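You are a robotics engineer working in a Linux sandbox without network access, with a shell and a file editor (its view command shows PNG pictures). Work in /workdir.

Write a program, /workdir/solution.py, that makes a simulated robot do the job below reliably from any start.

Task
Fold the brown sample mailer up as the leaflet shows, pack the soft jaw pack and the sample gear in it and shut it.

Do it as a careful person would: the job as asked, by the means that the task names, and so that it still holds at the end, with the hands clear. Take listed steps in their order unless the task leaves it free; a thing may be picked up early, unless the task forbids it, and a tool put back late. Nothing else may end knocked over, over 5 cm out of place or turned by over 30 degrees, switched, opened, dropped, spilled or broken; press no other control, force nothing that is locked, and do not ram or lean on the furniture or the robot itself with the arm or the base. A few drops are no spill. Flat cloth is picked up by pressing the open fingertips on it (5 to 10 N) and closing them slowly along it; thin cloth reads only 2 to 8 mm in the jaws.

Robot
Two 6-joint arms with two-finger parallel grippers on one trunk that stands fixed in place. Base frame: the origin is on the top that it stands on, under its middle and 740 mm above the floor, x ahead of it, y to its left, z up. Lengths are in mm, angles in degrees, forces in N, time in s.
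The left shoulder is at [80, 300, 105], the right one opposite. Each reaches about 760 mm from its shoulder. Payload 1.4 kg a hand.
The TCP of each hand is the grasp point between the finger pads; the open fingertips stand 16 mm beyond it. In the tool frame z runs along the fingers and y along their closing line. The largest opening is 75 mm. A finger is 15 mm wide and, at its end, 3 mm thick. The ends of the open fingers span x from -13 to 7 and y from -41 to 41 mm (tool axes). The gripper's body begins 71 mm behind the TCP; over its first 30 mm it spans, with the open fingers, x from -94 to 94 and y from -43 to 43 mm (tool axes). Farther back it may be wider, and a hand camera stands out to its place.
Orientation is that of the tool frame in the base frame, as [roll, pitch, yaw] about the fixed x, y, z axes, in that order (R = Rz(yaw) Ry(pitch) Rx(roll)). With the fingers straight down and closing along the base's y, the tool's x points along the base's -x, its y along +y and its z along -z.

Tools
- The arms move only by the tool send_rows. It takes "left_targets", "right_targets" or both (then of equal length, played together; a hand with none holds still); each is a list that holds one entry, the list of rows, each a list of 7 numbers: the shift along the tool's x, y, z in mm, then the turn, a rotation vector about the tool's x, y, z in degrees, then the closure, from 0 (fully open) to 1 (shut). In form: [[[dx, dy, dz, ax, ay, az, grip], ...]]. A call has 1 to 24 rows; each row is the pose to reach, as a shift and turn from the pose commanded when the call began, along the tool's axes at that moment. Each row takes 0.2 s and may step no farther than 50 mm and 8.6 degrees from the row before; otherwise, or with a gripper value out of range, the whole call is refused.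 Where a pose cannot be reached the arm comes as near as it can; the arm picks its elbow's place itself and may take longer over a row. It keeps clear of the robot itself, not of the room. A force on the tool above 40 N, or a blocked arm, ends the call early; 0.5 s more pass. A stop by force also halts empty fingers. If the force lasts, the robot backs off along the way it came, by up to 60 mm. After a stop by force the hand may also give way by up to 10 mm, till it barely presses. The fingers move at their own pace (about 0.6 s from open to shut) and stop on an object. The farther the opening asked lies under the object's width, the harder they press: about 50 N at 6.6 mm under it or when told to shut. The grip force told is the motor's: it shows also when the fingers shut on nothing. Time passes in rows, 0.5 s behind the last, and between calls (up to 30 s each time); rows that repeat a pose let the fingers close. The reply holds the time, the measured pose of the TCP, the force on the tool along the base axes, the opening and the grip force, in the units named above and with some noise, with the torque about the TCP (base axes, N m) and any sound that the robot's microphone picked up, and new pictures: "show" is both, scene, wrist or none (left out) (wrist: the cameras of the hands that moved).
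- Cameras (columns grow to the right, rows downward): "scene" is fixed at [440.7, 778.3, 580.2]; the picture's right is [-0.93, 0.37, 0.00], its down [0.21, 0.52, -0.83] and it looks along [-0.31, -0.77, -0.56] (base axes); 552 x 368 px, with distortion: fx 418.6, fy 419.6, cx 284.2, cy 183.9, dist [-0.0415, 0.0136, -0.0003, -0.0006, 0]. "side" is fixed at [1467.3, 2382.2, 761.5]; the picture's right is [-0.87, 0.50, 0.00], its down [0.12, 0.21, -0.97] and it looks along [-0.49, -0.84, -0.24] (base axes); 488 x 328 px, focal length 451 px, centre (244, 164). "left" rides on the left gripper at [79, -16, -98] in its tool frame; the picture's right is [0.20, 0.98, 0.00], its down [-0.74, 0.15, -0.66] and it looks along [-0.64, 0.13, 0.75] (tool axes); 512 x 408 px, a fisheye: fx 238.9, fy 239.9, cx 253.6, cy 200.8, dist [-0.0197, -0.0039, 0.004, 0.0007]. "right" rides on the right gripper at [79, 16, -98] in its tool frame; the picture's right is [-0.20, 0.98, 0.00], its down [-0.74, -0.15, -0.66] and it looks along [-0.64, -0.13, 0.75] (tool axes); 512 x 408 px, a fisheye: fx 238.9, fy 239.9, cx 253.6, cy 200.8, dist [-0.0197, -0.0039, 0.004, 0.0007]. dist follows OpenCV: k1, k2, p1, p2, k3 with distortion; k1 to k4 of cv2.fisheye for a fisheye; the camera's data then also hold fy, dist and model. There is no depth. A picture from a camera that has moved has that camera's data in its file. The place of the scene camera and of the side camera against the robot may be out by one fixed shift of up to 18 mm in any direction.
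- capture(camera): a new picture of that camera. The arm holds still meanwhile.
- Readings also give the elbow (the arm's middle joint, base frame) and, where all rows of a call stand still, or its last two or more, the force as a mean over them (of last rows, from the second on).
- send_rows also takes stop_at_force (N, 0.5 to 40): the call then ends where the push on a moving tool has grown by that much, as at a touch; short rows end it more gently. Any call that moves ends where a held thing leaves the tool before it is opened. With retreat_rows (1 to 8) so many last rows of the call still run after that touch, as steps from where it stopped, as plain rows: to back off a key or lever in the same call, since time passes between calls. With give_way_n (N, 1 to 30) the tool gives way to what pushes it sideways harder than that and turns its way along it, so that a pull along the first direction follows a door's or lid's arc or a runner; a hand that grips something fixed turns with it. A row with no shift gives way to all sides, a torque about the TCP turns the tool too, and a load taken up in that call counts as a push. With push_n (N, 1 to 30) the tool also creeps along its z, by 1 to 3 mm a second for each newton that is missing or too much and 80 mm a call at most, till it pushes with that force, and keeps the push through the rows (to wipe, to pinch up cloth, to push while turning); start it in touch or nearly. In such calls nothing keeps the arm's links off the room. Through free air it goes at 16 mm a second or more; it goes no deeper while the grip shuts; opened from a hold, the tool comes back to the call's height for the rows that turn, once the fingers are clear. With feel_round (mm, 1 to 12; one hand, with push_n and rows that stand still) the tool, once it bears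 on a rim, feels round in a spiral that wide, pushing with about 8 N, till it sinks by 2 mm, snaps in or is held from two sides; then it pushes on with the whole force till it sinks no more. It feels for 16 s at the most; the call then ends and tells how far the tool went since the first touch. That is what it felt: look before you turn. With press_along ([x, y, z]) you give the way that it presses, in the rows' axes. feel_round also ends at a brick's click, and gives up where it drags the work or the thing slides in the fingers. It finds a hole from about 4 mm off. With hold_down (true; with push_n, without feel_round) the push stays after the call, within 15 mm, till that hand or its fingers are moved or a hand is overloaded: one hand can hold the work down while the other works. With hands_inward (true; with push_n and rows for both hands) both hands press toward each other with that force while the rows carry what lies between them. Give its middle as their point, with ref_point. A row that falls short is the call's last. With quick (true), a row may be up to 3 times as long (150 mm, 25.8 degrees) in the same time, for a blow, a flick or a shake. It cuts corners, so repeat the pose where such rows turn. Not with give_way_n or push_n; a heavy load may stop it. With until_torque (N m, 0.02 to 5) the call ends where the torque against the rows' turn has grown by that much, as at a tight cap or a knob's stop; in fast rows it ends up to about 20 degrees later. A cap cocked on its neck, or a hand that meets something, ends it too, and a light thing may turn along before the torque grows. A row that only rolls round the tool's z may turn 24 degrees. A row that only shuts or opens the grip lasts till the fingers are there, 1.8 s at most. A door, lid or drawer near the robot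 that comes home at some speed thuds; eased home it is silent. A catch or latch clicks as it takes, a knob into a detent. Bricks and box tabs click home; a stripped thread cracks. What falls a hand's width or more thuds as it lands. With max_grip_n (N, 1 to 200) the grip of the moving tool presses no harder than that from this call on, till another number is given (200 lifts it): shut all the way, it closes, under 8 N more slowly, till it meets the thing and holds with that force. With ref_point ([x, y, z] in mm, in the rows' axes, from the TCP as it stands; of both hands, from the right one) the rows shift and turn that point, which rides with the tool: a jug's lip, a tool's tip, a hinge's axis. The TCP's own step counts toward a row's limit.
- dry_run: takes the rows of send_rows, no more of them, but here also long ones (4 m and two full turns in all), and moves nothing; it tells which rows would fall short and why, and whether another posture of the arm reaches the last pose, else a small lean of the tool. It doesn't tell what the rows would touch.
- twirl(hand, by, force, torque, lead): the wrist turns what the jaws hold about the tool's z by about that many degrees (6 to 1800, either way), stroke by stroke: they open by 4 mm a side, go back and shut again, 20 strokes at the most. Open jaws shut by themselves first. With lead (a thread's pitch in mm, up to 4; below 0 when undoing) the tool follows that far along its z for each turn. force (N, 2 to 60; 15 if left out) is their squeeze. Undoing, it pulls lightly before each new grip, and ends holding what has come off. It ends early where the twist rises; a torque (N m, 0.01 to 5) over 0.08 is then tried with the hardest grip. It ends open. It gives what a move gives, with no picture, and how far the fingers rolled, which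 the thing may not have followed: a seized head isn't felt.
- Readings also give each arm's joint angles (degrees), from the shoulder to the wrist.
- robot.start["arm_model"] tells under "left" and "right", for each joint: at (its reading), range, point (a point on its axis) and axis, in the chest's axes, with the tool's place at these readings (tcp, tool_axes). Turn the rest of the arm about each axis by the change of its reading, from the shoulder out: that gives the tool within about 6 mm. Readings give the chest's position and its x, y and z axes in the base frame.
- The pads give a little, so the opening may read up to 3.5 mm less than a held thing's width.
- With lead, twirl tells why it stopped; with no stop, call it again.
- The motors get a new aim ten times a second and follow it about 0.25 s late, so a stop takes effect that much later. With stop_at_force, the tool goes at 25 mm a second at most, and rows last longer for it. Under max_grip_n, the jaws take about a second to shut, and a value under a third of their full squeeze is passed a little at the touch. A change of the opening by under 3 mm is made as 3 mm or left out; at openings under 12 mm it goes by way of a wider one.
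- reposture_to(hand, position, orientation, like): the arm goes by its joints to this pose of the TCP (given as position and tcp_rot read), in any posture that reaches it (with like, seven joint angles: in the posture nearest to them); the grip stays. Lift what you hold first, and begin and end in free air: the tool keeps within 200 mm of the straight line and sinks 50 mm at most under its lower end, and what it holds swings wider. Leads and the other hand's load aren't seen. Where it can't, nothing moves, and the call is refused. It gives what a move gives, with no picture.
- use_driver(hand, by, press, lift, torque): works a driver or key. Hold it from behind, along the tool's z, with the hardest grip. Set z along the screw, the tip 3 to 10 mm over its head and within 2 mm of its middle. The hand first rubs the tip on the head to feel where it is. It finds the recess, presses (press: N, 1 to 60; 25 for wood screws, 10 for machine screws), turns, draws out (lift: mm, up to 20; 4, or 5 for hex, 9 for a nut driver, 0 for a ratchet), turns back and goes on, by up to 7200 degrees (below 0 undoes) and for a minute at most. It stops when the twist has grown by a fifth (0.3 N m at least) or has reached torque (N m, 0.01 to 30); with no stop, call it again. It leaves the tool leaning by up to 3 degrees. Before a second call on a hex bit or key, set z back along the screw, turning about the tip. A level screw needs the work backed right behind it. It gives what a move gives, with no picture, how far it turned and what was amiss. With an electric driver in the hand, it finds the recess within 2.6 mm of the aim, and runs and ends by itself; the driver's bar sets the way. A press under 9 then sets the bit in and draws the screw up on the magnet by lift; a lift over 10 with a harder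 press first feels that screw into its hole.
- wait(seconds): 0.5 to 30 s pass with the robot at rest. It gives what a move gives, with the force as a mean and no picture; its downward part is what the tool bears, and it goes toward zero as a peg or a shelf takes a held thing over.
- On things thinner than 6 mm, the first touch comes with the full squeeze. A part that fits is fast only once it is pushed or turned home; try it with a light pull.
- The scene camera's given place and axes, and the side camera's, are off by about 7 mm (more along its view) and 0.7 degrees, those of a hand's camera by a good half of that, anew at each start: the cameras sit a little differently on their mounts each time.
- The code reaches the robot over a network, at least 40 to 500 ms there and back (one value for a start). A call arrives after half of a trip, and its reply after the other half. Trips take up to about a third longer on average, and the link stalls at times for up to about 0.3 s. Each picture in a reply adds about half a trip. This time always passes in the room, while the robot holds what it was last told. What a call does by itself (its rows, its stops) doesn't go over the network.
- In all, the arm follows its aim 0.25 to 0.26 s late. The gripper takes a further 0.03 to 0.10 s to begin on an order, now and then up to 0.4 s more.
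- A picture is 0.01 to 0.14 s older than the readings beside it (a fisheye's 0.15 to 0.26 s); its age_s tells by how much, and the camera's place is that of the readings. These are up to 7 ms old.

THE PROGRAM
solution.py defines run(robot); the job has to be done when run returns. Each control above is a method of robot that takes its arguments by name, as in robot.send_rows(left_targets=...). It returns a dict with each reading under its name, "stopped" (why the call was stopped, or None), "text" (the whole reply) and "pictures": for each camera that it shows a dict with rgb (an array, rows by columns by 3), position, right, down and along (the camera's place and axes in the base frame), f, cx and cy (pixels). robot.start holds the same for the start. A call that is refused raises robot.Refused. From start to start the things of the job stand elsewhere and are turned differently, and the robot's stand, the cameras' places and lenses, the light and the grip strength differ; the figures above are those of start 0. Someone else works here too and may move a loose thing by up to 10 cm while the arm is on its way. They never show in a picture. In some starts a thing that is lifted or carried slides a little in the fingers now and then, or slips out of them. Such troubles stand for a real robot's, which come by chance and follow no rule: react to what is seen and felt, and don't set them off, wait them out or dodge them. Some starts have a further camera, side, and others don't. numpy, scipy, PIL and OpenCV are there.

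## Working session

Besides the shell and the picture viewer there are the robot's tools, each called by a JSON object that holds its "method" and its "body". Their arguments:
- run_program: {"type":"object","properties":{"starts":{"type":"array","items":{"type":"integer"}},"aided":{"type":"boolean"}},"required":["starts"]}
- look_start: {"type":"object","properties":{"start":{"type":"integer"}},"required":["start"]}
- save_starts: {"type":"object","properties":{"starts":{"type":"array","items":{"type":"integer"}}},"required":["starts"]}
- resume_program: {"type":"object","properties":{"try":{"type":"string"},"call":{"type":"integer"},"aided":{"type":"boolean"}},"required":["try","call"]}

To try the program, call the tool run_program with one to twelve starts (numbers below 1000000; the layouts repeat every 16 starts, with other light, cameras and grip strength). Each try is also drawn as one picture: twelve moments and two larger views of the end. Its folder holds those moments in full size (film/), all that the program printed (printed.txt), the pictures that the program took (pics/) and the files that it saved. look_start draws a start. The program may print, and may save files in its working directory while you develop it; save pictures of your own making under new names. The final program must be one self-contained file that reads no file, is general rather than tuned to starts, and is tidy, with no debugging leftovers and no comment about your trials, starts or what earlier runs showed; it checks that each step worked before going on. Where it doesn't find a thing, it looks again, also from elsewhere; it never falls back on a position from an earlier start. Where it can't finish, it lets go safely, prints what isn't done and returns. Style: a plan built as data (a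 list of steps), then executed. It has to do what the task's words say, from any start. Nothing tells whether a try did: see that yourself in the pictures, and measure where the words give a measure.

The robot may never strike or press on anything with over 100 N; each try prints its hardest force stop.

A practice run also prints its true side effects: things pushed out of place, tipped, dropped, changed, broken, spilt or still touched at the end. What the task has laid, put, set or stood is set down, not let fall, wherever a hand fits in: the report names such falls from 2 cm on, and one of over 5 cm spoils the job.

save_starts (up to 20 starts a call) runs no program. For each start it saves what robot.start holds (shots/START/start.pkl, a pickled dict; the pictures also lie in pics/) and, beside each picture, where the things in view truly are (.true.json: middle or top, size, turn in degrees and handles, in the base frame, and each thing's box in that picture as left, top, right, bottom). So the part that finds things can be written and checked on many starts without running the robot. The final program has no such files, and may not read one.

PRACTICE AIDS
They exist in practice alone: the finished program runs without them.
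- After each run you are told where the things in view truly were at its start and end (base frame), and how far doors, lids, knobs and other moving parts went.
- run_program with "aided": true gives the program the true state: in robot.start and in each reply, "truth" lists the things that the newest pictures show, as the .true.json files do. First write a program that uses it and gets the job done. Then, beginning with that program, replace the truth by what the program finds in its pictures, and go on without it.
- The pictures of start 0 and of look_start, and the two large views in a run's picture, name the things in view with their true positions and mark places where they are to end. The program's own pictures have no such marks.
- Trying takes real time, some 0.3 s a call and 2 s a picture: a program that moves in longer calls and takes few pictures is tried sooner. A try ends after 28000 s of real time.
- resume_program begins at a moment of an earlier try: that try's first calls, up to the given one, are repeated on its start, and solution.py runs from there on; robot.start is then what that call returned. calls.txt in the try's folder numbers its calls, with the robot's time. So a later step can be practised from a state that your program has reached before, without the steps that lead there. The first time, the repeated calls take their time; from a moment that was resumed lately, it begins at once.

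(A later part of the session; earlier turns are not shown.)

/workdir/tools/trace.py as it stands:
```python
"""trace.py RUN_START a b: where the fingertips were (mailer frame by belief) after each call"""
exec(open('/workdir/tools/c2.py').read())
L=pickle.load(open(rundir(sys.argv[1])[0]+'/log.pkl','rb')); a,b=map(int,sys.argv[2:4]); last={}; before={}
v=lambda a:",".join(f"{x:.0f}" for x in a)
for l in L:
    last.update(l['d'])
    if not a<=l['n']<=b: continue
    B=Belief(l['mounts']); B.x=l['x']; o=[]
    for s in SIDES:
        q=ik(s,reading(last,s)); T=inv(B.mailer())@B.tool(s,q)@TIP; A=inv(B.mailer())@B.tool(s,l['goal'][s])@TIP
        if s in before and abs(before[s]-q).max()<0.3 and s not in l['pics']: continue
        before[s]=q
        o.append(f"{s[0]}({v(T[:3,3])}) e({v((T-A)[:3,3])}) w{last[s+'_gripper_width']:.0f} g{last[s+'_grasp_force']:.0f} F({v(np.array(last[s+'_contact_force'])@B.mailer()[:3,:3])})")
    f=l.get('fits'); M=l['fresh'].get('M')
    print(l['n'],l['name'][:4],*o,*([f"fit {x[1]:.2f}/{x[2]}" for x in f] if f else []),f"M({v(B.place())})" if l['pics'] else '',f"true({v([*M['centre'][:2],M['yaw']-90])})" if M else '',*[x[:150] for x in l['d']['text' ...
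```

```bash
cd /workdir; sed -n 950,1420p solution.py
```

```text
def touch(angles, name, point, turn, rest=None, gap=0.0):
    """The aim at which the shut fingers bear on a flap's outer face near a point of it; given its angle at rest, they press to hold it there."""
    _, hinge, way, outline = PANELS[name]
    F = folded(angles)[name]
    T = hand(moved(F, (*point, 0)), *turn)
    P = moved(inv(F) @ T, FINGERS)
    P = P[depth_inside(outline, P[:, :2]) > -0.5]
    deepest = P[P[:, 2].argmax()]
    aim = shifted(Aim(T, 0), -F[:3, 2] * (deepest[2] + gap))
    if rest is None:
        return aim
    bend, lever = angles[name] - rest, (deepest - hinge) @ way / 1000
    torque = CREASE * norm(outline[0] - outline[-1]) * min(bend, 0.42 * bend + 7)
    return pressing(aim, F[:3, 2] * torque * lever / (lever ** 2 + 0.006 ** 2), moved(F, (*deepest[:2], 0)))


# ---------------------------------------------------------------- Steps: getting about and looking

PIVOT, SIDEWAYS, FACING = (285, 35), (260, 100, 90), (285, 0, 180)
WATCH = [((300, 300, 120), 75, 25, 10), ((280, 200, 140), 85, 15, 10), ((400, 230, 130), 105, 30, 10), ((260, 220, 120), 50, 25, 10)]


def spoke(deg):
    return np.array([np.cos(np.radians(deg)), 0, np.sin(np.radians(deg))])


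def worker(g):
    """With the front wall towards the robot: the hand on the mailer's side g."""
    return "right" if g > 0 else "left"


def side_part(g, part):
    return f"{'left' if g > 0 else 'right'} {part}"


def go_watch(rig, s, point, yaw, ahead, aside):
    """Turns the open hand inward at a point given for the left hand."""
    g = SIGN[s]
    aim = rig.on_table(hand(np.multiply(point, (1, g, 1)), -g * yaw, ahead, g * aside), 75)
    if any(apart(rig.aim(s).T, aim.T) > 5) or rig.width[s] < 75:
        rig.travel(s, aim)


def park(rig, *sides):
    for s in sides:
        go_watch(rig, s, *WATCH[0])


def approach(rig, s, aim, **options):
    """Goes to an aim near the card, and makes sure that the mailer is where it was."""
    rig.travel(s, aim, **options)
    if not rig.look(s) and not rig.look(OTHER[s]):
        raise Trouble("the mailer is not where it was")


def hold(rig, s, aim, force):
    rig.travel(s, raised(aim, 25))
    rig.move({s: [raised(aim, 4), aim, pressing(aim, -force * Z)]}, 10)


def let_go(rig, s, z=50):
    aim = Aim(rig.aim(s).T, rig.width[s])
    rig.move({s: [aim, raised(aim, 6), raised(aim, z)]})


def release(rig, s, width=30, away=None):
    """Opens the fingers and draws them back, or shifts them away."""
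    aim = Aim(rig.aim(s).T, rig.width[s])
    free = aim._replace(width=width)
    rig.move({s: [aim, free, free, free, backed(free, 65) if away is None else shifted(free, away)]})


def grip_card(rig, s, around, name):
    """Brings the open fingers round a flap, and shuts them on it."""
    rig.move({s: [around]})
    rig.shut(s)
    if not 1 < rig.opening(s) < 5:
        rig.belief.loosen([name], 25)
        raise Trouble(f"the {s} hand has no hold of the {name}")


def find_mailer(rig):
    """Each hand finds the flat blank and sees it from several sides, which tells the errors of its arm."""
    rig.belief.put((250, 0, 0), 100, 30)
    for s, g in SIGN.items():
        views = []
        for watch in WATCH[1:] + WATCH[:1]:
            go_watch(rig, s, *watch)
            views.append(rig.picture(s))
            if rig.seek(views[-1:], 130, 60) or rig.seek(views[-1:], 160, 180):
                break
        else:
            return False
        for x, y, z, *turn in [(285, 170, 90, 80, 15, 0), (335, 150, 70, 115, 20, 15), (255, 160, 70, 55, 10, -15), (315, 150, 60, 90, 25, 0)]:
            go_watch(rig, s, (x, y + 0.6 * g * rig.belief.place()[1], z), *turn)
            views.append(rig.picture(s))
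            rig.study(views[-1])
        park(rig, s)
        if not rig.belief.see_fingertips(views):
            return False
    return all([rig.look(s) for s in SIDES])


def locate(rig):
    """Finds the mailer again after it may have been moved."""
    rig.belief.shake(6, 3)
    for watch in WATCH[:1] + WATCH[2:]:
        for s in SIDES:
            go_watch(rig, s, *watch)
        views = [rig.picture(s) for s in SIDES]
        if all([rig.study(view) for view in views]) or rig.seek(views, 40, 15) or rig.seek(views, 130, 45):
            return
    raise Trouble("the mailer is not to be found")


def fold_angle(rig, name, *sides):
    """The angle of a fold; if it has yet to be seen, these hands look from where they are, and then both from elsewhere."""
    first = sides[0] if sides else "left"
    for s, watch in [(s, None) for s in sides] + [(s, watch) for watch in WATCH for s in (first, OTHER[first])]:
        if name not in rig.belief.unsure():
            break
        if watch:
            park(rig, OTHER[s])
            go_watch(rig, s, *watch)
        rig.look(s)
    if name in rig.belief.unsure():
        raise Trouble(f"the {name} is not to be seen")
    return rig.belief.angles()[name]


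def stations(start, goal):
    """The places that the mailer passes on its way: it makes large turns where its flaps have room."""
    turn = wrapped(goal[2] - start[2])
    stops = [start, (*PIVOT, start[2] + turn / 3), (*PIVOT, start[2] + turn), (*goal[:2], start[2] + turn)]
    stops = np.array(stops if abs(turn) > 25 else stops[::3], float)
    return np.vstack([np.linspace(a, b, 2 + int(max(norm((b - a)[:2]) / 15, abs(b - a)[2] / 5)))[1:] for a, b in zip(stops, stops[1:])])


def carry(rig, places):
    """Takes the standing front wall between the fingers, and slides the mailer along these places as far as one grip allows."""
    M, rest = rig.belief.mailer(), fold_angle(rig, "front")

    def grasp(g, y, ahead, wall=90, width=0):
        return mirrored(Aim(hand((57, y, 1.5) + 36 * spoke(wall), 90, ahead), width), g)

    def around(*grip):
        return grasp(*grip, rest, 40)

    def path(*grip):
        return [Aim(inv(M) @ place_at(*p) @ grasp(*grip).T, 0) for p in places]

    def reach(s, *grip):
        ease = np.minimum.accumulate([20, rig.ease(s, [around(*grip), raised(around(*grip), 45)])] + [
            rig.ease(s, [aim, raised(aim, 45)]) for aim in path(*grip)])[2:]
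        return (ease > 6).sum(), ease[max((ease > 6).sum() - 1, 0)]

    (count, _), s, *grip = max((reach(s, g, y, ahead), s, g, y, ahead) for s in SIDES for g in (1, -1) for y, ahead in ((-35, 8), (35, 8), (-45, 20)))
    if not count:
        raise Trouble("the front wall is out of reach")
    park(rig, OTHER[s])
    approach(rig, s, raised(around(*grip), 45), max_grip_n=30)
    grip_card(rig, s, around(*grip), "front")
    M = rig.belief.mailer()
    rig.move({s: [grasp(*grip)] + path(*grip)[:count]}, 20, 6.5)
    rig.belief.x[Belief.PLACE] = places[count - 1]
    rig.belief.shake(4, 2)
    rig.belief.loosen(["front", "back"], 3)
    rig.move({s: [grasp(*grip, 84)] + [around(*grip)] * 3 + [raised(around(*grip), 45)]})
    if not rig.look(s):
        locate(rig)


def bring(rig, goal, mm):
    """Slides the mailer to a place, unless it is within so many mm of it and a third as many degrees."""
    for _ in range(5):
        place = rig.belief.place()
        if norm(place[:2] - goal[:2]) < mm and abs(wrapped(place[2] - goal[2])) < mm / 3:
            return True
        carry(rig, stations(place, goal))
    raise Trouble("the mailer does not come to its place")


# ---------------------------------------------------------------- Steps: the walls

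# edge: a frame on a flap's edge, with x outward. length: from there to the flap's crease. way: which way round the hand is.
# shut: the opening to ask for, which squeezes the flap without letting the finger jump out of the crease.
Pinch = namedtuple("Pinch", "edge length shut way ahead", defaults=[0])


def pinch(P, angle, width, down=0, lift=0, inward=0, low=0, out=0):
    """One fingertip is at the flap's edge, the other in its crease."""
    F = P.edge @ pose(p=(out - P.length, 0, CARD)) @ pose(rot(Y, np.degrees((CARD + low) / P.length) - angle))
    aim = pressing(Aim(F @ hand((P.length / 2, 0, P.ahead / 12), 90 * P.way, P.ahead), width), -down * Z, F[:3, 3])
    return pressing(aim, F[:3, 2] * lift - F[:3, 0] * inward, moved(F, X * P.length))


def pinch_up(rig, name, ways, angle):
    """Tilts a flat flap up by its edge and its crease until it keeps a bend, so that a finger can get under it; ways are hands with pinches."""
    ways = sorted(ways, key=lambda way: -rig.ease(way[0], [pinch(way[1], 0, 60), pinch(way[1], angle, 60), raised(pinch(way[1], 12, 60), 35)]))
    s, P = ways[rig.attempt // 3 % len(ways)]
    wide, shut = P.length + (1, 3, 0)[rig.attempt % 3], P.shut - rig.attempt % 2
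    park(rig, OTHER[s])
    approach(rig, s, raised(pinch(P, 12, 75), 35), max_grip_n=50)
    rig.move({s: [raised(pinch(P, 0, wide, out=5), 8)]}, 15)
    rig.move({s: [pinch(P, 0, wide, low=1.5, out=5), pinch(P, 0, wide, 0, -2, 0, 1.5, 5)]}, 4, max_grip_n=11)
    for out in (-7, -11, -15):
        rig.move({s: [pinch(P, 0, wide, 0, -2, 1.2, 1.5, out)]}, 4)
        pushed = (inv(P.edge) @ rig.tips(s))[:3, 3] * (1, 1, 0) + X * wide / 2
        if pushed[0] < -3:
            break
    P = P._replace(edge=P.edge @ pose(p=pushed))
    rig.move({s: [pinch(P, 0, wide, 5, -2, 2, 1), pinch(P, 0, wide, 16, -2, 2.5, 0.5)] + [pinch(P, 0, shut, 16, -2, 2.5, 0.5)] * 4})
    rig.belief.feel_height(s, rig.joints(s), 0)
    rig.move({s: [pinch(P, a, shut, 16, a / 20, 3) for a in (angle / 2, angle)]}, 60, 5, max_grip_n=13)
    rig.wait(4)
    held = rig.last[s + "_grasp_force"] > 3
    free = pinch(P, angle, 75)
    rig.move({s: [pinch(P, angle, shut, 8), pressing(free, -3 * Z), free, raised(free, 5), raised(pinch(P, angle - 10, 75), 45)]})
    rig.belief.shake(6, 2)
    rig.belief.expect(name, *((0.4 * angle, 2.5) if held else (3, 6)))
    return rig.look(s) and held or fold_angle(rig, name, s) > 0.3 * angle


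def lift_front(rig):
    return pinch_up(rig, "front", [(s, Pinch(pose(p=(117.5, y, 0)), 60.5, 54.3, way)) for s in SIDES for y in (-70, -35, 35, 70) for way in (1, -1)], 38)


def lift_tuck(rig):
    return pinch_up(rig, "tuck", [("right", Pinch(pose(rot(Z, 180), (-283, y, 0)), 56, 48, 1, 8)) for y in (-30, 0, 30)], 32)


def lift_side(rig, g):
    return pinch_up(rig, side_part(g, "inner"), [(worker(g), Pinch(pose(rot(Z, 90 * g), (36, 225.7 * g, 0)), 58.5, 52.5, g, 10))], 33)


def raise_front(rig):
    """One hand holds the base, the other bends the front wall far beyond upright, since it springs back."""
    if fold_angle(rig, "front") > 70:
        return True
    if fold_angle(rig, "front") < 8 and not lift_front(rig):
        return False
    rest, top = fold_angle(rig, "front"), 136 + 2 * rig.attempt

    def push(g, angle, bearing=True):
        p = (57, -50, 1.5) + np.interp(angle, [60, 110], [60, 54]) * spoke(angle) + 1.5 * spoke(angle - 90) - np.interp(angle, [0, 20, 60, 110], [-4, 15, 14, -2]) * Z
        aim = Aim(hand(p, 90, np.interp(angle, [60, 130], [28, 20])) @ pose(p=(0, 37.5, 0)), 75)
        force = (0.1 + (angle - rest) / 35) * spoke(angle + 90) - np.interp(angle, [40, 90], [4.5, 0]) * X
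        return mirrored(pressing(aim, force * bearing, p), g)

    def ease(s, holder):
        return min(rig.ease(s, [push(-SIGN[s], a) for a in (20, 90, top)]), rig.ease(OTHER[s], [holder]), 20)

    ways = [(s, mirrored(Aim(hand((-45, 62, 3), yaw, 34), 75), -SIGN[s])) for yaw in (-90, -105) for s in SIDES]
    s, holder = max(ways, key=lambda way: ease(*way))
    g = -SIGN[s]
    park(rig, OTHER[s])
    approach(rig, s, shifted(push(g, rest - 3, False), (15, 0, 50)))
    hold(rig, OTHER[s], holder, 18)
    rig.belief.expect("front", 78, 6)
    rig.move({s: [shifted(push(g, rest - 3, False), (12, 0, 0))]}, 20)
    rig.move({s: [push(g, rest)] * 4}, 10)
    rig.move({s: [push(g, a) for a in np.linspace(rest, 50, 9)]}, 10)
    rig.move({s: [push(g, a) for a in np.linspace(50, top, 10)]}, 10)
    rig.wait(5)
    back = [push(g, a, False) for a in np.arange(top, 65, -12)]
    rig.move({s: back + [shifted(back[-1], (12, 0, 0)), shifted(back[-1], (12, 0, 45))]}, 20)
    let_go(rig, OTHER[s], 70)
    rig.belief.shake(3, 2)
    rig.belief.loosen(["left front ear", "right front ear"], 3)
    return fold_angle(rig, "front", OTHER[s], s) > 66


def raise_back(rig):
    """While the left hand holds the base, the shut right one swings tuck flap and lid up until they stay, and then bends the back wall far over."""
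    rest, y, top = fold_angle(rig, "back"), -55, 156
    if rig.attempt and rest < 8 and fold_angle(rig, "tuck") < 8 and not lift_tuck(rig):
        return False
    holder = Aim(hand((18, y, 3), -90, 0, -27), 0)

    def push(angle, bearing=True, force=0):
        lean = 90 - np.interp(angle, [32, 47, 70, 90, 138], [22, 18, 26, 38, 52])
        return pressing(touch({"back": angle}, "back", (-109, y), (-90, 0, lean), 0 if bearing else None), force * spoke(-66))

    def poke(x, z, slope):
        return Aim(hand((x, y, z), -90, 0, 90 - slope), 0)

    rig.travel("left", raised(holder, 70))
    first = 32 if rest < 45 else rest - 8
    approach(rig, "right", poke(-300, 50, 45) if rest < 45 else shifted(push(first, False), (-60, 0, 20)))
    hold(rig, "left", holder, 16)
    for name, angle, doubt in [("back", 87, 6), ("lid", -24, 7), ("tuck", 5, 7), ("left back ear", -35, 9), ("right back ear", -35, 9)]:
        rig.belief.expect(name, angle, doubt)
    if rest < 45:
        rig.move({"right": [poke(*p) for p in [(-296, 8, 36), (-288, 3, 36), (-268, 3, 36), (-258, 35, 25), (-230, 72, 18)]]}, 12)
        rig.move({"right": [poke(*p) for p in [(-195, 102, 16), (-152, 128, 16), (-96, 150, 22), (-44, 150, 30)]]}, 15)
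        rig.wait(3)
        rig.move({"right": [poke(*p) for p in [(-96, 150, 22), (-160, 120, 16), (-205, 70, 16), (-200, 22, 22)]]})
    rig.move({"right": [push(first, False)]}, 15)
    rig.move({"right": [push(a) for a in np.linspace(first, 130, 12)]}, 10)
    rig.move({"right": [push(top, force=27)]}, 10)
    for force in (30, 33):
        rig.move({"right": [push(top, force=force)] * 3}, 10)
        x, _, z = rig.tips("right")[:3, 3]
        if z < 0.46 * (x + 57):
            break
    rig.wait(2.5)
    back = [push(a, False) for a in np.linspace(top, 72, 6)]
    rig.move({"right": back + [shifted(back[-1], (-60, 0, 20)), poke(-220, 120, 60), poke(-280, 140, 60)]}, 20)
    let_go(rig, "left", 70)
    rig.belief.shake(3, 2)
    park(rig, "right", "left")
    return 85 - rig.attempt < fold_angle(rig, "back", "left", "right") < 97


def fold_ear(rig, g, wall):
    s, name, top = worker(g), side_part(g, wall + " ear"), {"front": 143, "back": 151}[wall] + 2 * rig.attempt
    upright, rest = rig.belief.angles()[wall], rig.belief.angles()[name]
    start, end = {"front": ((88, 312, -5, -24), (78, 299, 46, -26)), "back": ((-92, 153, -9, 48), (-80, 153, 30, 28))}[wall]

    def push(angle, gap=0):
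        x, *turn = np.add(start, np.subtract(end, start) * max(angle, 0) / top)
        angles = {wall: upright + np.interp(angle, [0, 45, 90, top], [0, 7, 3, -6]) * (not gap), f"left {wall} ear": angle}
        return mirrored(touch(angles, f"left {wall} ear", (x, 138), turn, None if gap else rest, gap), g)

    first, free = max(rest, -15), push(70, 6)
    behind = shifted(push(first, 13), (first - rest) * np.array([-0.85, -0.25 * g, 0]))
    rig.travel(s, shifted(behind, (0, 45 * g, 12)) if wall == "back" and rest < 30 else raised(backed(behind, 30), 55))
    rig.belief.expect(name, 87, 6)
    rig.move({s: [behind]})
    rig.move({s: [push(a) for a in np.linspace(first, top, 11)]}, 12)
    rig.wait(4)
    rig.move({s: [push(120, 0.1), push(90, 0.1), free, raised(backed(free, 30), 45)]})
    rig.belief.shake(2, 1)
    rig.belief.loosen([wall], 4)
    rig.look(s)


def fold_ears(rig, g):
    """The far hand holds the base while the hand on side g bends both ears in."""
    s, holder = worker(-g), mirrored(Aim(hand((6, -29, 3), 90, 33, 5), 0), g)
    walls = [wall for wall in ("back", "front") if fold_angle(rig, side_part(g, wall + " ear")) < 83]
    park(rig, worker(g))
    approach(rig, s, shifted(holder, (10, -50 * g, 110)))
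    hold(rig, s, holder, 16)
    for wall in walls:
        fold_ear(rig, g, wall)
    let_go(rig, s, 40)
    rig.move({s: [shifted(holder, (10, -50 * g, 110))]})
    return all(fold_angle(rig, side_part(g, wall + " ear"), s) > 83 - 2 * rig.attempt for wall in walls)


def hold_front(rig, g, y, lean):
    """The hand that isn't on side g takes the front wall, sets it at an angle and presses it down."""
    s = worker(-g)

    def grasp(wall, width=0, down=0):
        aim = Aim(pose(rot(Y, 90 - wall), (57, -y, 1.5)) @ hand((0, 0, 34), 90, 35), width)
        return mirrored(pressing(aim, -down * Z, (57, 10 - y, 0)), g)

    approach(rig, s, backed(grasp(fold_angle(rig, "front"), 30), 60), max_grip_n=40)
    grip_card(rig, s, grasp(rig.belief.angles()["front"], 30), "front")
    rig.move({s: [grasp(lean), grasp(lean, 0, 12)]})
    rig.belief.expect("front", lean, 3)
    rig.belief.shake(3, 1)


def hold_ears(rig, g):
    """The hand that isn't on side g clamps both ears on its own side, so that neither the front nor the back wall can lean out."""
    s = worker(-g)

    def grasp(wall, width=0, down=0, x=-22, z=26):
        T = pose(rot(Y, wall - 90), (-57, 0, 0)) @ hand((x + 57, 96.5, z), 180, 22)
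        return mirrored(pressing(Aim(T, width), -down * Z, (x, 84, 0)), -g)

    park(rig, s)
    hold_front(rig, -g, 30, 87)
    approach(rig, s, raised(grasp(fold_angle(rig, "back"), 30), 55), max_grip_n=16)
    grip_card(rig, s, grasp(rig.belief.angles()["back"], 30), side_part(-g, "back ear"))
    if rig.belief.angles()["back"] > 89.5:
        rig.move({s: [grasp(rig.belief.angles()["back"] - 1.5 - rig.attempt / 2)] * 6}, 4)
    else:
        rig.move({s: [grasp(92, 0, 10)] * 6 + [grasp(92, 0, 2)]}, 4)
        if rig.tips(s)[2, 3] > grasp(86).T[2, 3]:
            raise Trouble("the back wall does not come upright")
    rig.move({s: [Aim(rig.aim(s).T, 20)] * 3}, max_grip_n=45)
    grip_card(rig, s, grasp(90, 20, 0, -2, 14), side_part(-g, "front ear"))
    rig.move({s: [grasp(90, 0, 10, -2, 14)]})
    for name, angle in [("back", 87), (side_part(-g, "front ear"), 89), (side_part(-g, "back ear"), 89)]:
        rig.belief.expect(name, angle, 3)
    release(rig, OTHER[s])


# Rolling a side in: the leading fingertip's y and z, the hand's lean, the opening, and the force along y and z.
ROLL = np.array([(242, 5, 48, 0, 0, 0), (210, 3, 49, 0, 0, 0), (190, 50, 55, 0, 0, 0.3), (150, 86, 55, 45, -0.2, 0), (112, 96, 55, 58, -0.4, -0.2),
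                 (85, 95, 52, 60, -0.5, -0.4), (62, 86, 43, 60, -0.4, -0.9), (50, 55, 17, 56, -0.2, -1.5), (71, 30, 0, 32, -0.6, -1.5), (90, 21, 0, 10, -1, -1)])


def row_at(table, u):
    return [np.interp(u, range(len(table)), column) for column in table.T]


def roll(g, u):
    y, z, lean, width, *force = row_at(ROLL, u)
    x, ahead = (np.interp(u, [1, 4, 6, 8], values) for values in ([15, 29, 24, -34], [0, 12, 21, 48]))
    T = pose(rot(X, -lean), (x, y, z)) @ hand((0, 0, 0), 180, ahead)
    return mirrored(pressing(Aim(T @ pose(p=(0, -width / 2, 0)), width), (0, *force)), g)


def roll_over(rig, g):
    """Lifts the outer wall, rolls the inner wall over the ears, and squeezes and presses the two; gives whether the tabs have clicked."""
    s = worker(g)

    def astride(z, down=0, width=0):
        """The fingers lie along both sides of the wall, and the palm's edge is over its top."""
        return mirrored(pressing(Aim(hand((-34, 95, z), 180, 48), width), -down * Z, (40, 93, 65)), g)

    rig.belief.expect(side_part(g, "outer"), 50, 20)
    rig.move({s: [roll(g, 0)]})
    rig.move({s: [roll(g, u) for u in np.linspace(0, 5, 21)[1:]]}, 12)
    rig.belief.expect(side_part(g, "top"), 35, 4.5)
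    rig.belief.expect(side_part(g, "inner"), 60, 20)
    rig.move({s: [roll(g, u) for u in np.linspace(5, 9, 17)[1:]]}, 12)
    holder, clicks, z = rig.aim(OTHER[s]), rig.clicks, 20
    for turn in range(6):
        try:
            rig.move({s: [astride(z)] * 5}, max_grip_n=50)
            together = rig.opening(s) < 11
            rig.move({s: [astride(z)] * 3}, max_grip_n=5)
            if together:
                z, still_tight = 11, rig.last[s + "_grasp_force"] > 15
                rig.move({s: [astride(z, min(22 + 2 * turn, 27), rig.opening(s) * still_tight)] * 4}, 12)
                if rig.clicks < clicks + 2:
                    # With the far hand's grip relaxed, the side's top can set the walls square.
                    holder = Aim(holder.T, 0)
                    rig.move({OTHER[s]: [holder] * 3}, max_grip_n=4)
                    rig.move({s: [rig.aim(s)] * 4}, max_grip_n=50)
                rig.move({s: [astride(z, 2)]}, max_grip_n=5)
        except Trouble:
            # The jolt of the wall as it snaps in can stop a call.
            rig.move({OTHER[s]: [holder]})
            together = False
        if together and rig.clicks > clicks + 1:
            break
    release(rig, s, 40)
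    return rig.clicks > clicks


def roll_side(rig, g):
    """The far hand keeps the front and back walls upright, but not so far in that the side's top would land on them, while the side is rolled."""
    s, first = worker(g), rig.belief.angles()[side_part(-g, "outer")] < 80
    if fold_angle(rig, side_part(g, "outer")) > 80:
        return True
    if fold_angle(rig, side_part(g, "outer")) < 7:
        if fold_angle(rig, side_part(g, "inner")) < 7 and not lift_side(rig, g):
            return False
        if min(fold_angle(rig, side_part(g, wall + " ear")) for wall in ("front", "back")) < 79 and not fold_ears(rig, g):
            return False
    park(rig, s)
    if first:
        hold_ears(rig, g)
    else:
        hold_front(rig, g, 55, 88)
    approach(rig, s, raised(roll(g, 0), 50), max_grip_n=15)
    if (not first or rig.belief.angles()["back"] < 90.4) and roll_over(rig, g):
        for part in ("outer", "top", "inner", "front ear", "back ear"):
            rig.belief.expect(side_part(g, part), 90, 1.5)
        for name in ("front", "back"):
            rig.belief.expect(name, 89, 2)
    elif first:
```

```bash
cd /workdir; sed -n 1420,1810p solution.py
```

```text
    elif first:
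        rig.belief.expect("front", 70, 8)
    if first:
        for wall in ("front", "back"):
            rig.belief.expect(side_part(-g, wall + " ear"), 87, 4)
    release(rig, OTHER[s])
    rig.belief.shake(4, 2)
    park(rig, s)
    if not rig.look(s):
        locate(rig)
    return fold_angle(rig, side_part(g, "outer")) > 80


# ---------------------------------------------------------------- Steps: the things to pack

JAWS = 66
SEARCH = [((290, 365, 125), 75, 5, 15), ((230, 200, 110), 60, 0, 0), ((380, 350, 110), 90, 0, 10), ((250, 400, 110), 50, 5, 10), ((280, 150, 130), 85, 15, 10)]


def find(rig, thing):
    """Seeks a thing on the table, first on the side where it was last seen; gives the picture that shows it."""
    y = rig.things.get(thing, (0, 1 if thing is PACK else -1))[1]
    for watch in SEARCH:
        for s in sorted(SIDES, key=lambda s: -SIGN[s] * y):
            park(rig, OTHER[s])
            go_watch(rig, s, *watch)
            view = rig.picture(s)
            merit, place = find_thing(view, thing, (230, SIGN[s] * max(220, SIGN[s] * y - 120)), 260)
            if merit > 0.75:
                rig.things[thing] = place
                return view
    raise Trouble(f"the {thing.name} is not to be found")


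def over(rig, place, z, lean, width):
    return rig.on_table(hand((*place[:2], z), place[2], lean), width)


def glide(rig, a, b, lean):
    """From one place to another, just clear of the table; what lies between the robot's feet first comes out ahead."""
    ahead = np.r_[max(a[0], 160), a[1:]]
    return [over(rig, place, 13, lean, 0) for place in [*np.linspace(a, ahead, 3)[1:], *np.linspace(ahead, b, 7)[1:]]]


def best_grip(rig, thing, lean, goal):
    """How to take a thing and glide it to the place that goal(hand, yaw) gives: how easy it is, the hand, and the hand's place and yaw."""
    x, y, yaw = rig.things[thing]
    ways = [(s, np.array([x, y, wrapped(yaw + turn)])) for s in SIDES for turn in thing.turns]
    ways = [(rig.ease(s, [over(rig, p, z, lean, JAWS) for p in (at, goal(s, at[2])) for z in (6, 70)] + glide(rig, at, goal(s, at[2]), lean), card=True), s, at)
            for s, at in ways]
    whim = np.random.default_rng(rig.attempt)
    return max(ways, key=lambda way: min(way[0], 14) - abs(way[2][2]) / 40 + SIGN[way[1]] * y / 100 + whim.uniform(0, 2 * rig.attempt))


def take(rig, thing, s, at, lean):
    """Looks at the thing from above, and takes it; gives the hand's place and yaw."""
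    def seen(within):
        merit, place = find_thing(rig.picture(s), thing, at, 130, within)
        if merit > 0.6:
            rig.things[thing] = place
            turn = wrapped(2 * (place[2] - at[2])) / 2 if thing is PACK else 0
            if norm(place[:2] - at[:2]) < within and abs(turn) < 15:
                return np.r_[place[:2], at[2] + turn]
        raise Trouble(f"the {thing.name} is not where it was")

    park(rig, OTHER[s])
    rig.travel(s, over(rig, at, 70, lean, JAWS), max_grip_n=25)
    at = seen(22)
    rig.move({s: [over(rig, at, 35, lean, JAWS)]}, 15)
    at = (at + seen(12)) / 2
    rig.move({s: [over(rig, at, 6, lean, JAWS)]}, 12)
    rig.shut(s)
    rig.held[s] = thing
    convey(rig, s, [over(rig, at, 13, lean, 0)], 7)
    del rig.things[thing]
    return at


def convey(rig, s, aims, mm):
    rig.move({s: aims}, mm)
    if abs(rig.opening(s) + 1 - rig.held[s].size[1]) > 6:
        raise Trouble(f"the {rig.held.pop(s).name} is not in the fingers")


def put_down(rig, s, aim, up=50):
    """Sets what is held down with a light press, and draws the opened fingers away."""
    free = aim._replace(width=rig.held[s].size[1] + 12)
    convey(rig, s, [aim, pressing(aim, -3 * Z), pressing(aim, -3 * Z)], 6)
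    del rig.held[s]
    rig.move({s: [raised(free, 1)] * 3 + [backed(free, 30), raised(free, up)]}, 15)


def swept(rig, points):
    """How near the blank comes to each point while it is turned round."""
    places = np.vstack([rig.belief.place(), stations(rig.belief.place(), SIDEWAYS), stations(SIDEWAYS, FACING)])
    return cKDTree(np.vstack([moved(place_at(*place), EDGE_PLACE)[:, :2] for place in places])).query(points)[0]


def footprint(thing, place):
    return moved(place_at(*place), [(x * k, y * k, 0) for x, y in thing.outline for k in (0.35, 1)])[:, :2]


def set_aside(rig, thing, view):
    """Moves a thing to a bare spot beside the mailer's way, from where it is easy to pack."""
    g = np.sign(rig.things[thing][1])
    spots = np.array([(x, g * y) for x in range(280, 321, 10) for y in range(300, 391, 10)], float)
    cost = (200 * litter(view, spots, 46, footprint(thing, rig.things[thing])) + np.maximum(thing.size[0] / 2 + 40 - swept(rig, spots), 0)
            + norm(spots - (295, 320 * g), axis=1) / 12)

    def goal(s, yaw):
        return np.r_[spots[cost.argmin()], 0 if thing is PACK else np.clip(yaw, -70, 70)]

    (_, s, at), lean = max(((best_grip(rig, thing, lean, goal), lean) for lean in (0, -15, 15, -28, 28)), key=lambda way: min(way[0][0], 8))
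    at = take(rig, thing, s, at, lean)
    place = goal(s, at[2])
    convey(rig, s, glide(rig, at, place, lean), 18)
    put_down(rig, s, over(rig, place, 6, lean, 0))
    rig.things[thing] = place


def clear_away(rig, thing):
    """Sees to it that a thing lies out of the way of the turning blank and of the hands."""
    for _ in range(3):
        view = find(rig, thing)
        if swept(rig, footprint(thing, rig.things[thing])).min() > 32:
            return True
        set_aside(rig, thing, view)
    return False


def packed(rig, thing):
    """Looks into the box: whether the thing lies on its bottom."""
    for s in sorted(SIDES, key=lambda s: norm(rig.tips(s)[:2, 3])):
        park(rig, OTHER[s])
        rig.travel(s, Aim(hand((-5, -30 * SIGN[s], 110), 180, 22), 75))
        view = rig.picture(s)
        rig.study(view)
        merit, place = find_thing(view, thing, rig.belief.place(), 100, floor=CARD)
        if merit > 0.55 and (abs(moved(inv(rig.belief.mailer()), (*place[:2], 0))[:2]) < (45, 75)).all():
            rig.inside[thing] = moved(inv(rig.belief.mailer()), (*place[:2], 0))[1]
            return True
    return False


def pack(rig, thing):
    lean = 28
    if rig.attempt and packed(rig, thing):
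        return True

    def beside(s, yaw=None):
        x, y, turn = rig.belief.place()
        return np.array([max(x, 290), y + 225 * SIGN[s], wrapped(turn + 180)])

    for _ in range(3):
        view = find(rig, thing)
        ease, s, at = best_grip(rig, thing, lean, beside)
        if ease > 2:
            break
        set_aside(rig, thing, view)
    x, y = (-3, 30) if thing is PACK else (-6, 32)
    y *= -np.sign(sum(rig.inside.values())) or -SIGN[s]

    def inside(z, shift=0):
        return Aim(hand((x + shift, y, z), 180, lean), 0)

    park(rig, OTHER[s])
    approach(rig, s, inside(115)._replace(width=75))
    at = take(rig, thing, s, at, lean)
    convey(rig, s, glide(rig, at, beside(s), lean) + [over(rig, beside(s), 88, lean, 0), inside(88)], 25)
    for shift in (0, 7, -7, 13, -13):
        convey(rig, s, [inside(85, shift), inside(56, shift), inside(56, shift)], 12)
        if rig.tips(s)[2, 3] < 61:
            convey(rig, s, [inside(18, shift)], 14)
            put_down(rig, s, inside(8, shift), 100)
            return packed(rig, thing)
    raise Trouble(f"the {thing.name} does not go into the box")


# ---------------------------------------------------------------- Steps: the lid


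def lid_frame(angle):
    """On the lid's crease, with z along the lid and x towards its inner side."""
    return pose(rot(Y, angle), (-57, 0, 63))


def inspect(rig, name, s):
    """The angle of a fold of the lid, seen from close beside the box, first by this hand."""
    for s, *where in [(s, (10, -140, 120), 172, 10, -40), (OTHER[s], (10, -140, 120), 172, 10, -40), (s, (40, -135, 115), 160, 18, -32)]:
        rig.travel(s, mirrored(Aim(hand(*where), 0), SIGN[s]))
        if rig.look(s) and name not in rig.belief.unsure():
            break
    return fold_angle(rig, name)


def hold_lid(rig, g):
    """The hand that isn't on side g takes the lid by its top and presses the box down through it."""
    s = worker(-g)

    def grasp(lid, width=0, down=0, ahead=0):
        F = lid_frame(lid)
        T = pose(rot(Y, -8), moved(F, (ahead, -50, 98))) @ hand((0, 0, 0), 90, 52)
        return mirrored(pressing(Aim(T, width), -down * F[:3, 2]), g)

    approach(rig, s, shifted(grasp(fold_angle(rig, "lid"), 50, ahead=3), (-5, -50 * g, 14)), max_grip_n=50)
    grip_card(rig, s, grasp(rig.belief.angles()["lid"], 50, ahead=3), "lid")
    rig.move({s: [grasp(-10), grasp(-10, 0, 6)]})
    rig.belief.expect("lid", -10, 3)
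    rig.belief.shake(2, 1)


def fold_wing(rig, g):
    """Bends a wing round until it lies almost flat on the lid, so that it springs back no farther than square."""
    s, F, name = worker(g), lid_frame(-10), side_part(g, "wing")

    def push(angle, width=70, bearing=True, radius=32):
        way = np.array([np.sin(np.radians(angle)), np.cos(np.radians(angle)), 0])
        p = (0, 87, 70) + radius * way
        aim = Aim(F @ hand(p, np.interp(angle, [45, 135], [250, 264]), 63) @ pose(p=(0, -width / 2, 0)), width)
        force = F[:3, :3] @ np.cross(way, Z) * np.interp(angle, [0, 135], [0.3, 3.3]) * bearing
        return mirrored(pressing(aim, force, moved(F, p)), g)

    rest = inspect(rig, name, s) if name in rig.belief.unsure() else rig.belief.angles()[name]
    park(rig, s)
    hold_lid(rig, g)
    behind, free = push(max(rest - 35, -45), 50 if rest < 45 else 70, False, 44), push(80, 70, False)
    approach(rig, s, shifted(behind, (0, 70 * g, 20)), max_grip_n=50)
    rig.belief.expect(name, 90, 7)
    rig.move({s: [shifted(behind, (0, 40 * g, 0)), behind]})
    rig.move({s: [push(a) for a in np.linspace(rest - 10, 135, 9)] + [push(140, 45), push(148, 30, False)] + [push(155, 17 - 3 * rig.attempt, False)] * 2}, 10)
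    rig.wait(4)
    rig.move({s: [push(135, 45, False), push(110, 70, False), free, shifted(free, (0, 50 * g, 10))]}, 15)
    release(rig, OTHER[s], 50, (-5, -50 * g, 14))
    rig.belief.expect("lid", -18, 6)
    rig.belief.shake(3, 2)
    return inspect(rig, name, s) > 85


def hold_side(rig, g):
    """The hand that isn't on side g presses on the top of its side wall."""
    s, holder = worker(-g), mirrored(Aim(hand((-10, -94.5, 65), 172, 10, -40), 0), g)
    park(rig, OTHER[s])
    approach(rig, s, backed(holder, 70))
    hold(rig, s, holder, 18)
    if rig.tips(s)[2, 3] < 54:
        raise Trouble(f"the {s} hand has slid off the side wall")


def bend_tuck(rig, g):
    s = worker(g)

    def grasp(lid, tuck, width=0, torque=0):
        F = lid_frame(lid) @ pose(rot(Y, tuck), (0, 0, 109.5))
        return mirrored(Aim(F @ hand((0, 12, 24), 270, 45), width, np.array([(0, 0, 0), (0, torque, 0)])), g)

    def around():
        return grasp(rig.belief.angles()["lid"] - 4, min(rig.belief.angles()["tuck"] + 18, 60), 50)

    fold_angle(rig, "tuck")
    hold_side(rig, g)
    approach(rig, s, shifted(around(), (0, 105 * g, 0)), max_grip_n=40)
    grip_card(rig, s, around(), "tuck")
    rig.belief.expect("tuck", 60, 7)
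    rig.belief.expect("lid", -20, 6)
    rig.move({s: [grasp(-25, 50, 0, 0.1), grasp(-30, 80, 0, 0.15), grasp(-32, 108, 0, 0.2)]})
    rig.wait(4)
    rig.move({s: [grasp(-28, 85), grasp(-24, 65)]})
    release(rig, s, 40)
    let_go(rig, OTHER[s])
    rig.belief.shake(2, 1)
    return inspect(rig, "tuck", OTHER[s]) > 50


# Shutting: the angles of lid and tuck flap, how far up the lid the rear fingertip bears, the hand's tilt, the opening, and the push on each.
SHUT = np.array([(-20, 61, 92, -2, 70, 0, 0), (10, 61, 94, -8, 75, 0.8, 0), (44, 61, 94, -12, 75, 1.3, 0), (46, 61, 86, -9, 56, 1.4, 0),
                 (48, 88, 84, 10, 45, 0.6, 2.4), (52, 111, 84, 30, 36, 1.8, 4.1), (62, 111, 84, 39, 36.5, 2, 4.1), (69, 106, 84, 42, 38.5, 1.8, 3.5),
                 (74, 100, 86, 30, 60, 3, 0), (88, 90, 92, 5, 70, 4, 0), (90, 90, 92, 5, 70, 12, 0)])


def shut_lid(rig, g):
    """One finger lowers the lid while the other bends the tuck flap in, so that it passes inside the front wall."""
    s, rest = worker(g), fold_angle(rig, "lid")

    def push(u, gap=0.0):
        lid, tuck, up, tilt, width, on_lid, on_tuck = row_at(SHUT, u)
        F = lid_frame(max(rest, lid) if u >= 1 else np.interp(u, [0, 1], [rest, max(rest, lid)]))
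        p = moved(F, (-1.5 - gap, np.interp(u, [1, 2], [45, 5]), up))
        T = pose(rot(Y, tilt), p) @ hand((width / 2, 0, 3), 270, np.interp(u, [1, 2], [55, 35]))
        return mirrored(pressing(Aim(T, width), on_lid * spoke(-lid) + on_tuck * spoke(-lid - tuck)), g)

    hold_side(rig, g)
    approach(rig, s, shifted(push(0, 15), (0, 85 * g, 0)), max_grip_n=20)
    rig.belief.expect("lid", 70, 15)
    rig.move({s: [push(0, 15)]})
    rig.move({s: [push(u) for u in np.linspace(0, 5, 16)[1:]]}, 12)
    trim = push(5).T[:3, 3] - rig.tips(s)[:3, 3]
    rig.move({s: [shifted(push(u), trim) for u in np.linspace(5, 7, 7)[1:]]}, 12)
    rig.move({s: [shifted(push(u), trim) for u in np.linspace(7, 10, 10)[1:]]}, 12)
    rig.wait(4)
    let_go(rig, s, 60)
    let_go(rig, OTHER[s])
    rig.belief.expect("lid", 88, 15)
    rig.belief.expect("tuck", 88, 3)
    rig.belief.shake(3, 2)
    park(rig, s)
    rig.wait(5)
    shut = inspect(rig, "lid", OTHER[s]) > 86
    if not shut:
        rig.belief.expect("tuck", 65, 12)
    park(rig, *SIDES)
    return shut


# ---------------------------------------------------------------- The plan

# action gives whether it has worked. place: where the mailer has to lie for it.
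Step = namedtuple("Step", "what action args place tries", defaults=[(), None, 4])

PLAN = [
    Step("find the mailer", find_mailer, tries=2),
    Step("make room on the side of the soft jaw pack", clear_away, (PACK,), tries=6),
    Step("make room on the side of the sample gear", clear_away, (GEAR,), tries=6),
    Step("lift the front wall", lift_front, tries=12),
    Step("stand the front wall up", raise_front),
    Step("lift the tuck flap", lift_tuck, (), SIDEWAYS, 12),
    Step("stand the back wall up", raise_back, (), SIDEWAYS),
    Step("lift the edge of the first side", lift_side, (-1,), FACING, 12),
    Step("lift the edge of the second side", lift_side, (1,), FACING, 12),
    Step("fold in the ears of the second side", fold_ears, (1,), FACING),
    Step("fold in the ears of the first side", fold_ears, (-1,), FACING),
    Step("roll in the first side", roll_side, (-1,), FACING, 6),
    Step("roll in the second side", roll_side, (1,), FACING, 6),
    Step("pack the soft jaw pack", pack, (PACK,), FACING, 6),
    Step("pack the sample gear", pack, (GEAR,), FACING, 6),
    Step("fold in the first wing", fold_wing, (1,), FACING),
    Step("fold in the second wing", fold_wing, (-1,), FACING),
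    Step("bend the tuck flap", bend_tuck, (1,), FACING),
    Step("shut the lid", shut_lid, (1,), FACING),
]


def free_hands(rig):
    """Sets down what is held, opens the fingers a little and draws them back."""
    for s in sorted(SIDES, key=lambda s: rig.load[s].any()):
        try:
            here = Aim(rig.tips(s), rig.width[s])
            if s in rig.held and rig.opening(s) > 30:
                rig.move({s: [shifted(here, ((0, 185 * -SIGN[s], here.T[2, 3]) - here.T[:3, 3]) * (here.T[2, 3] > 50))]})
                put_down(rig, s, raised(rig.aim(s), 7 - here.T[2, 3]))
            elif norm(here.T[:3, 3] * (1, 1, 2)) < 330 or here.T[2, 3] < 60:
                free = here._replace(width=min(rig.opening(s) + 20, 75))
                rig.move({s: [here, free, free, backed(free, 50)]}, 12)
        except Trouble:
            pass
        rig.held.pop(s, None)


def carry_out(rig, step):
    """Tries a step until it has worked; after a trouble the hands let go and the mailer is sought again."""
    lost, slack, before = False, 18, rig.belief.angles()
    for rig.attempt in range(step.tries):
        try:
            if lost:
                free_hands(rig)
                changed = [name for name, angle in rig.belief.angles().items() if abs(angle - before[name]) > 6]
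                rig.belief.loosen([*rig.belief.unsure(), *changed], 25)
                if step.action is not find_mailer:
                    locate(rig)
            lost, before = False, rig.belief.angles()
            if step.place:
                bring(rig, step.place, slack)
            if step.action(rig, *step.args):
                return True
        except Trouble as trouble:
            print(f"Could not {step.what} yet: {trouble}.")
            lost, slack = True, 7 if isinstance(trouble, OutOfReach) else 18
    return False


def run(robot):
    rig = Rig(robot)
    for k, step in enumerate(PLAN):
        if not carry_out(rig, step):
            print("Not done: " + "; ".join(later.what for later in PLAN[k:]) + ".")
            free_hands(rig)
            return
    print("The mailer is folded, packed and shut.")
```

```bash
cd /workdir; python3 -m pyflakes solution.py 2>&1 | head; python3 tools/trace.py 85_7010 124 140 2>&1 | cut -c1-260; sed -n 120,145p runs/085_start7010/calls.txt | cut -c1-200; ls runs/085_start7010 runs/085_start7010/film
```

```text
python3.13: No module named pyflakes
124 wait l(199,-38,123) e(-1,2,3) w75 g0 F(-0,-0,0) r(-245,2,15) e(-0,1,-2) w51 g12 F(-5,1,15)  
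125 send r(-249,3,57) e(-2,2,-1) w75 g0 F(2,-1,-0)  
126 capt r(-249,3,57) e(-2,2,-1) w75 g0 F(2,-1,-0) fit 0.89/205 M(260,100,90) true(260,108,90)
127 send l(18,-55,73) e(0,0,-0) w0 g41 F(-0,-0,0)  
128 send r(-299,-54,48) e(1,1,-2) w21 g0 F(0,1,0)  
129 capt r(-299,-54,48) e(1,1,-2) w21 g0 F(0,1,0) fit 0.83/298 M(260,105,90) true(260,108,90)
130 send l(18,-54,26) e(-0,1,-2) w0 g41 F(1,-0,1) r(-299,-53,47) e(2,1,-3) w0 g0 F(1,1,-1)  
131 send l(19,-54,1) e(1,1,-2) w0 g41 F(-1,1,18)  
132 send l(16,-53,5) e(-2,2,2) w0 g41 F(0,-0,1) r(-283,-54,3) e(-53,1,-69) w0 g0 F(0,1,-0)   stopped in row 8 (right hand): the force on the tool passed its limit at 40 N (the readings are from after the stop); the commanded pose is now the me
133 repo  
134 repo  
135 send l(38,-54,53) e(-2,-2,4) w20 g0 F(0,0,-1)  
136 send l(39,-56,54) e(-1,-3,5) w20 g0 F(-1,0,1) r(-323,-56,33) e(0,-2,1) w20 g0 F(0,0,-0)  
137 send l(236,-28,100) e(43,12,-20) w69 g0 F(0,-1,1)  
138 send l(195,-40,122) e(1,-0,2) w75 g0 F(0,0,0)  
139 send r(-405,-37,118) e(1,3,-2) w75 g0 F(-0,0,0)  
140 capt l(195,-40,122) e(1,-0,2) w75 g0 F(1,-1,-0) M(260,106,90) true(259,118,-269)
120 224.8 s send_rows
121 225.6 s send_rows
122 232.8 s send_rows
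123 235.5 s send_rows
124 240.1 s wait
125 242.3 s send_rows
126 242.4 s capture
127 246.6 s send_rows
128 250.3 s send_rows
129 250.4 s capture
130 252.1 s send_rows
131 254.3 s send_rows
132 256.3 s send_rows
133 257.1 s reposture_to
134 257.9 s reposture_to
135 260.2 s send_rows
136 262.6 s send_rows
137 268.1 s send_rows
138 270.7 s send_rows
139 273.9 s send_rows
140 274.0 s capture
141 274.1 s capture
142 281.1 s send_rows
143 284.2 s send_rows
144 284.3 s capture
145 286.9 s send_rows
runs/085_start7010:
calls.txt
film
film.png
log.pkl
marks.pkl
pics
printed.txt
solution.py
status.txt

runs/085_start7010/film:
00_0s.png
01_38s.png
02_75s.png
03_99s.png
04_148s.png
05_211s.png
06_300s.png
07_423s.png
08_587s.png
09_692s.png
10_811s.png
11_918s.png
```

```bash
cd /workdir; cat tools/trace.py; cat tools/folds.py; cat v2/dbg.py
```

```text
"""trace.py RUN_START a b: where the fingertips were (mailer frame by belief) after each call"""
exec(open('/workdir/tools/c2.py').read())
L=pickle.load(open(rundir(sys.argv[1])[0]+'/log.pkl','rb')); a,b=map(int,sys.argv[2:4]); last={}; before={}
v=lambda a:",".join(f"{x:.0f}" for x in a)
for l in L:
    last.update(l['d'])
    if not a<=l['n']<=b: continue
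    B=Belief(l['mounts']); B.x=l['x']; o=[]
    for s in SIDES:
        q=ik(s,reading(last,s)); T=inv(B.mailer())@B.tool(s,q)@TIP; A=inv(B.mailer())@B.tool(s,l['goal'][s])@TIP
        if s in before and abs(before[s]-q).max()<0.3 and s not in l['pics']: continue
        before[s]=q
        o.append(f"{s[0]}({v(T[:3,3])}) e({v((T-A)[:3,3])}) w{last[s+'_gripper_width']:.0f} g{last[s+'_grasp_force']:.0f} F({v(np.array(last[s+'_contact_force'])@B.mailer()[:3,:3])})")
    f=l.get('fits'); M=l['fresh'].get('M')
    print(l['n'],l['name'][:4],*o,*([f"fit {x[1]:.2f}/{x[2]}" for x in f] if f else []),f"M({v(B.place())})" if l['pics'] else '',f"true({v([*M['centre'][:2],M['yaw']-90])})" if M else '',*[x[:150] for x in l['d']['text'].split('\n') if any(w in x for w in ('stopped','heard','out of reach'))])
"""folds.py RUN_START a b: true folds at each picture"""
exec(open('/workdir/tools/c2.py').read())
L=pickle.load(open(rundir(sys.argv[1])[0]+'/log.pkl','rb')); a,b=map(int,sys.argv[2:4]); told={}
for l in L:
    o=[]
    for n,t in l['fresh'].items():
        if n in FOLDS and abs(t['now']-told.get(n,0))>=1: told[n]=t['now']; o.append(f"{n if ' ' not in n else ''.join(w[0] for w in n.split())}={t['now']:.0f}")
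    if a<=l['n']<=b and l['pics']: print(l['n'],*l['pics'],*o)
import pickle, glob, time, os, sys
np.set_printoptions(precision=1, suppress=True, linewidth=200)
LOG, MARKS, TRUE, SWAP = [], {}, {}, {"left": "right", "right": "left"}
VERBOSE = os.path.exists("/workdir/verbose")


def my_name(n):
    n = n.replace("brown sample mailer", "").strip()
    if not n: return "M"
    w = [SWAP.get(x, x) for x in n.split() if x != "wall"]
    if "wing" in w: w = [x for x in w if x != "lid"]
    if "tuck" in w: w = ["tuck"]
    return " ".join(w)


def short(n):
    return n if " " not in n else "".join(w[0] for w in n.split())


Plain = Rig


class Rig(Plain):
    n, tag, t0 = 0, "", time.time()

    def __init__(self, robot):
        self.fresh, self.notes = {}, []
        if os.path.exists("/workdir/resume.txt"):
            run, name, *at = open("/workdir/resume.txt").read().split()
            state, belief, last = pickle.load(open(glob.glob(f"/workdir/runs/{run}*/marks.pkl")[0], "rb"))[name]
            self.__dict__.update(state); self.robot, self.last = robot, last
            self.things, self.inside = ({globals()[k]: v for k, v in d.items()} for d in (self.things, self.inside))
            if "cast" not in state: self.cast = {s: View(pickle.load(open(f"/workdir/shots/{run.split('start')[1]}/start.pkl", "rb"))["pictures"][s]).colour_cast() for s in SIDES}
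            self.belief = Belief.__new__(Belief); self.belief.__dict__.update(belief)
            if at:
                for l in pickle.load(open(glob.glob(f"/workdir/runs/{run}*/log.pkl")[0], "rb")):
                    if l["n"] > int(at[0]): break
                    self.last.update(l["d"]); self.width = dict(l["width"]); self.belief.x = l["fits"][-1][3] if l.get("fits") else l["x"]
                    if l["P"] is not None: self.belief.P = l["P"]
                self.n = int(at[0]); self.settle()
        else:
            Plain.__init__(self, robot)

    def call(self, name, **args):
        self.n += 1
        reply = Plain.call(self, name, **args)
        t = reply.get("truth") or []
        if isinstance(t, dict): t = t.get("things", t)
        if reply.get("pictures"):
            self.fresh = {my_name(x["name"]): x for x in t}; TRUE.update(self.fresh)
        for l in reply["text"].split("\n"):
            if any(w in l for w in ("stopped", "heard", "out of reach")): self.note(f"{self.n}!{l[:70]}")
        d = {k: v for k, v in reply.items() if k not in ("arm_model", "pictures", "truth")}
        LOG.append(dict(n=self.n, tag=self.tag, name=name, d=d, x=self.belief.x.copy(), P=self.belief.P.copy() if reply.get("pictures") else None, mounts=self.belief.mounts,
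                        pics={s: {k: v for k, v in p.items() if k != "rgb"} for s, p in (reply.get("pictures") or {}).items()}, fresh=self.fresh if reply.get("pictures") else {},
                        goal=dict(self.goal), width=dict(self.width), load=dict(self.load), clock=time.time()))
        return reply

    def note(self, text):
        self.notes.append(text)

    def study(self, view):
        ok = Plain.study(self, view)
        f = self.belief.fit(view); LOG[-1].setdefault("fits", []).append((view.side, f["score"], int(f["seen"].sum()), self.belief.x.copy()))
        if not ok or f["score"] < 0.6: self.note(f"{self.n}{view.side[0]}:{f['score']:.2f}/{f['seen'].sum()}")
        return ok

    def spy(self, s, tag=""):
        """a picture only for the log (does not count as a look)"""
        self.picture(s); told = self.__dict__.setdefault("told", {}); o = []
        for n in FOLDS:
            if n in self.fresh and abs(self.fresh[n]["now"] - told.get(n, 0)) >= 2:
                told[n] = self.fresh[n]["now"]; o.append(f"{short(n)}={told[n]:.0f}")
        T = self.tips(s)[:3, 3]; v = lambda a: ",".join(f"{x:.0f}" for x in a)
        self.note(f"\n   {self.n} {tag} {s[0]}({v(T)}) e({v(T - self.aim(s).T[:3, 3])}) w{self.opening(s)} " + " ".join(o))

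    def status(self):
        o, A, U = [], self.belief.angles(), self.belief.unsure(); told = self.__dict__.setdefault("told", {})
        if "M" in TRUE:
            e = self.belief.place() - (*TRUE["M"]["centre"][:2], TRUE["M"]["yaw"] - 90); e[2] = (e[2] + 90) % 180 - 90
            if abs(e).max() > 8 or abs(e[2]) > 2.5 or TRUE["M"]["tilt"]: o.append(f"Merr{e} tilt{TRUE['M']['tilt']}")
        for n in FOLDS:
            v = TRUE[n]["now"] if n in TRUE else A[n]
            wrong = abs(v - A[n]) > 4 or n in U
            if abs(v - told.get(n, 0)) >= 3 or wrong != told.get(n + "?", False):
                told[n], told[n + "?"] = v, wrong; o.append(f"{short(n)}={v:.0f}" + (f"[{A[n]:.0f}{'?' * (n in U)}]" if wrong else ""))
        o += self.notes; self.notes = []
        return " ".join(o)

    def mark(self, name):
        state = {k: v for k, v in self.__dict__.items() if k not in ("robot", "belief", "last")}
        for key in ("things", "inside"): state[key] = {"PACK" if t is PACK else "GEAR": v for t, v in state[key].items()}
        MARKS[str(name)] = copy.deepcopy((state, self.belief.__dict__, {k: v for k, v in self.last.items() if k != "pictures"}))

    def save(self):
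        pickle.dump(LOG, open("log.pkl", "wb")); pickle.dump(MARKS, open("marks.pkl", "wb"))
        print(f"real {time.time() - Rig.t0:.0f}s cpu {time.process_time():.0f}s")
        say(" ".join(BRIEF), "\n" + FULL[-3][:40] if len(FULL) > 2 else "")
        open("status.txt", "w").write("\n".join(FULL) + "\n")


say, FULL, BRIEF = print, [], []


def print(*a):
    t = " ".join(map(str, a)); FULL.append(t)
    if os.path.exists("/workdir/resume.txt") or t.startswith(("Could", "Not done", "The mailer", "real")): say(t)
    elif t.startswith("  failed"): BRIEF.append("x" + t.split()[1])
    elif "@" in t[:4]: BRIEF.append(t.split()[0])
    BRIEF.extend(re.findall(r"\d+!stopped[^\n]{0,50}", t))
```

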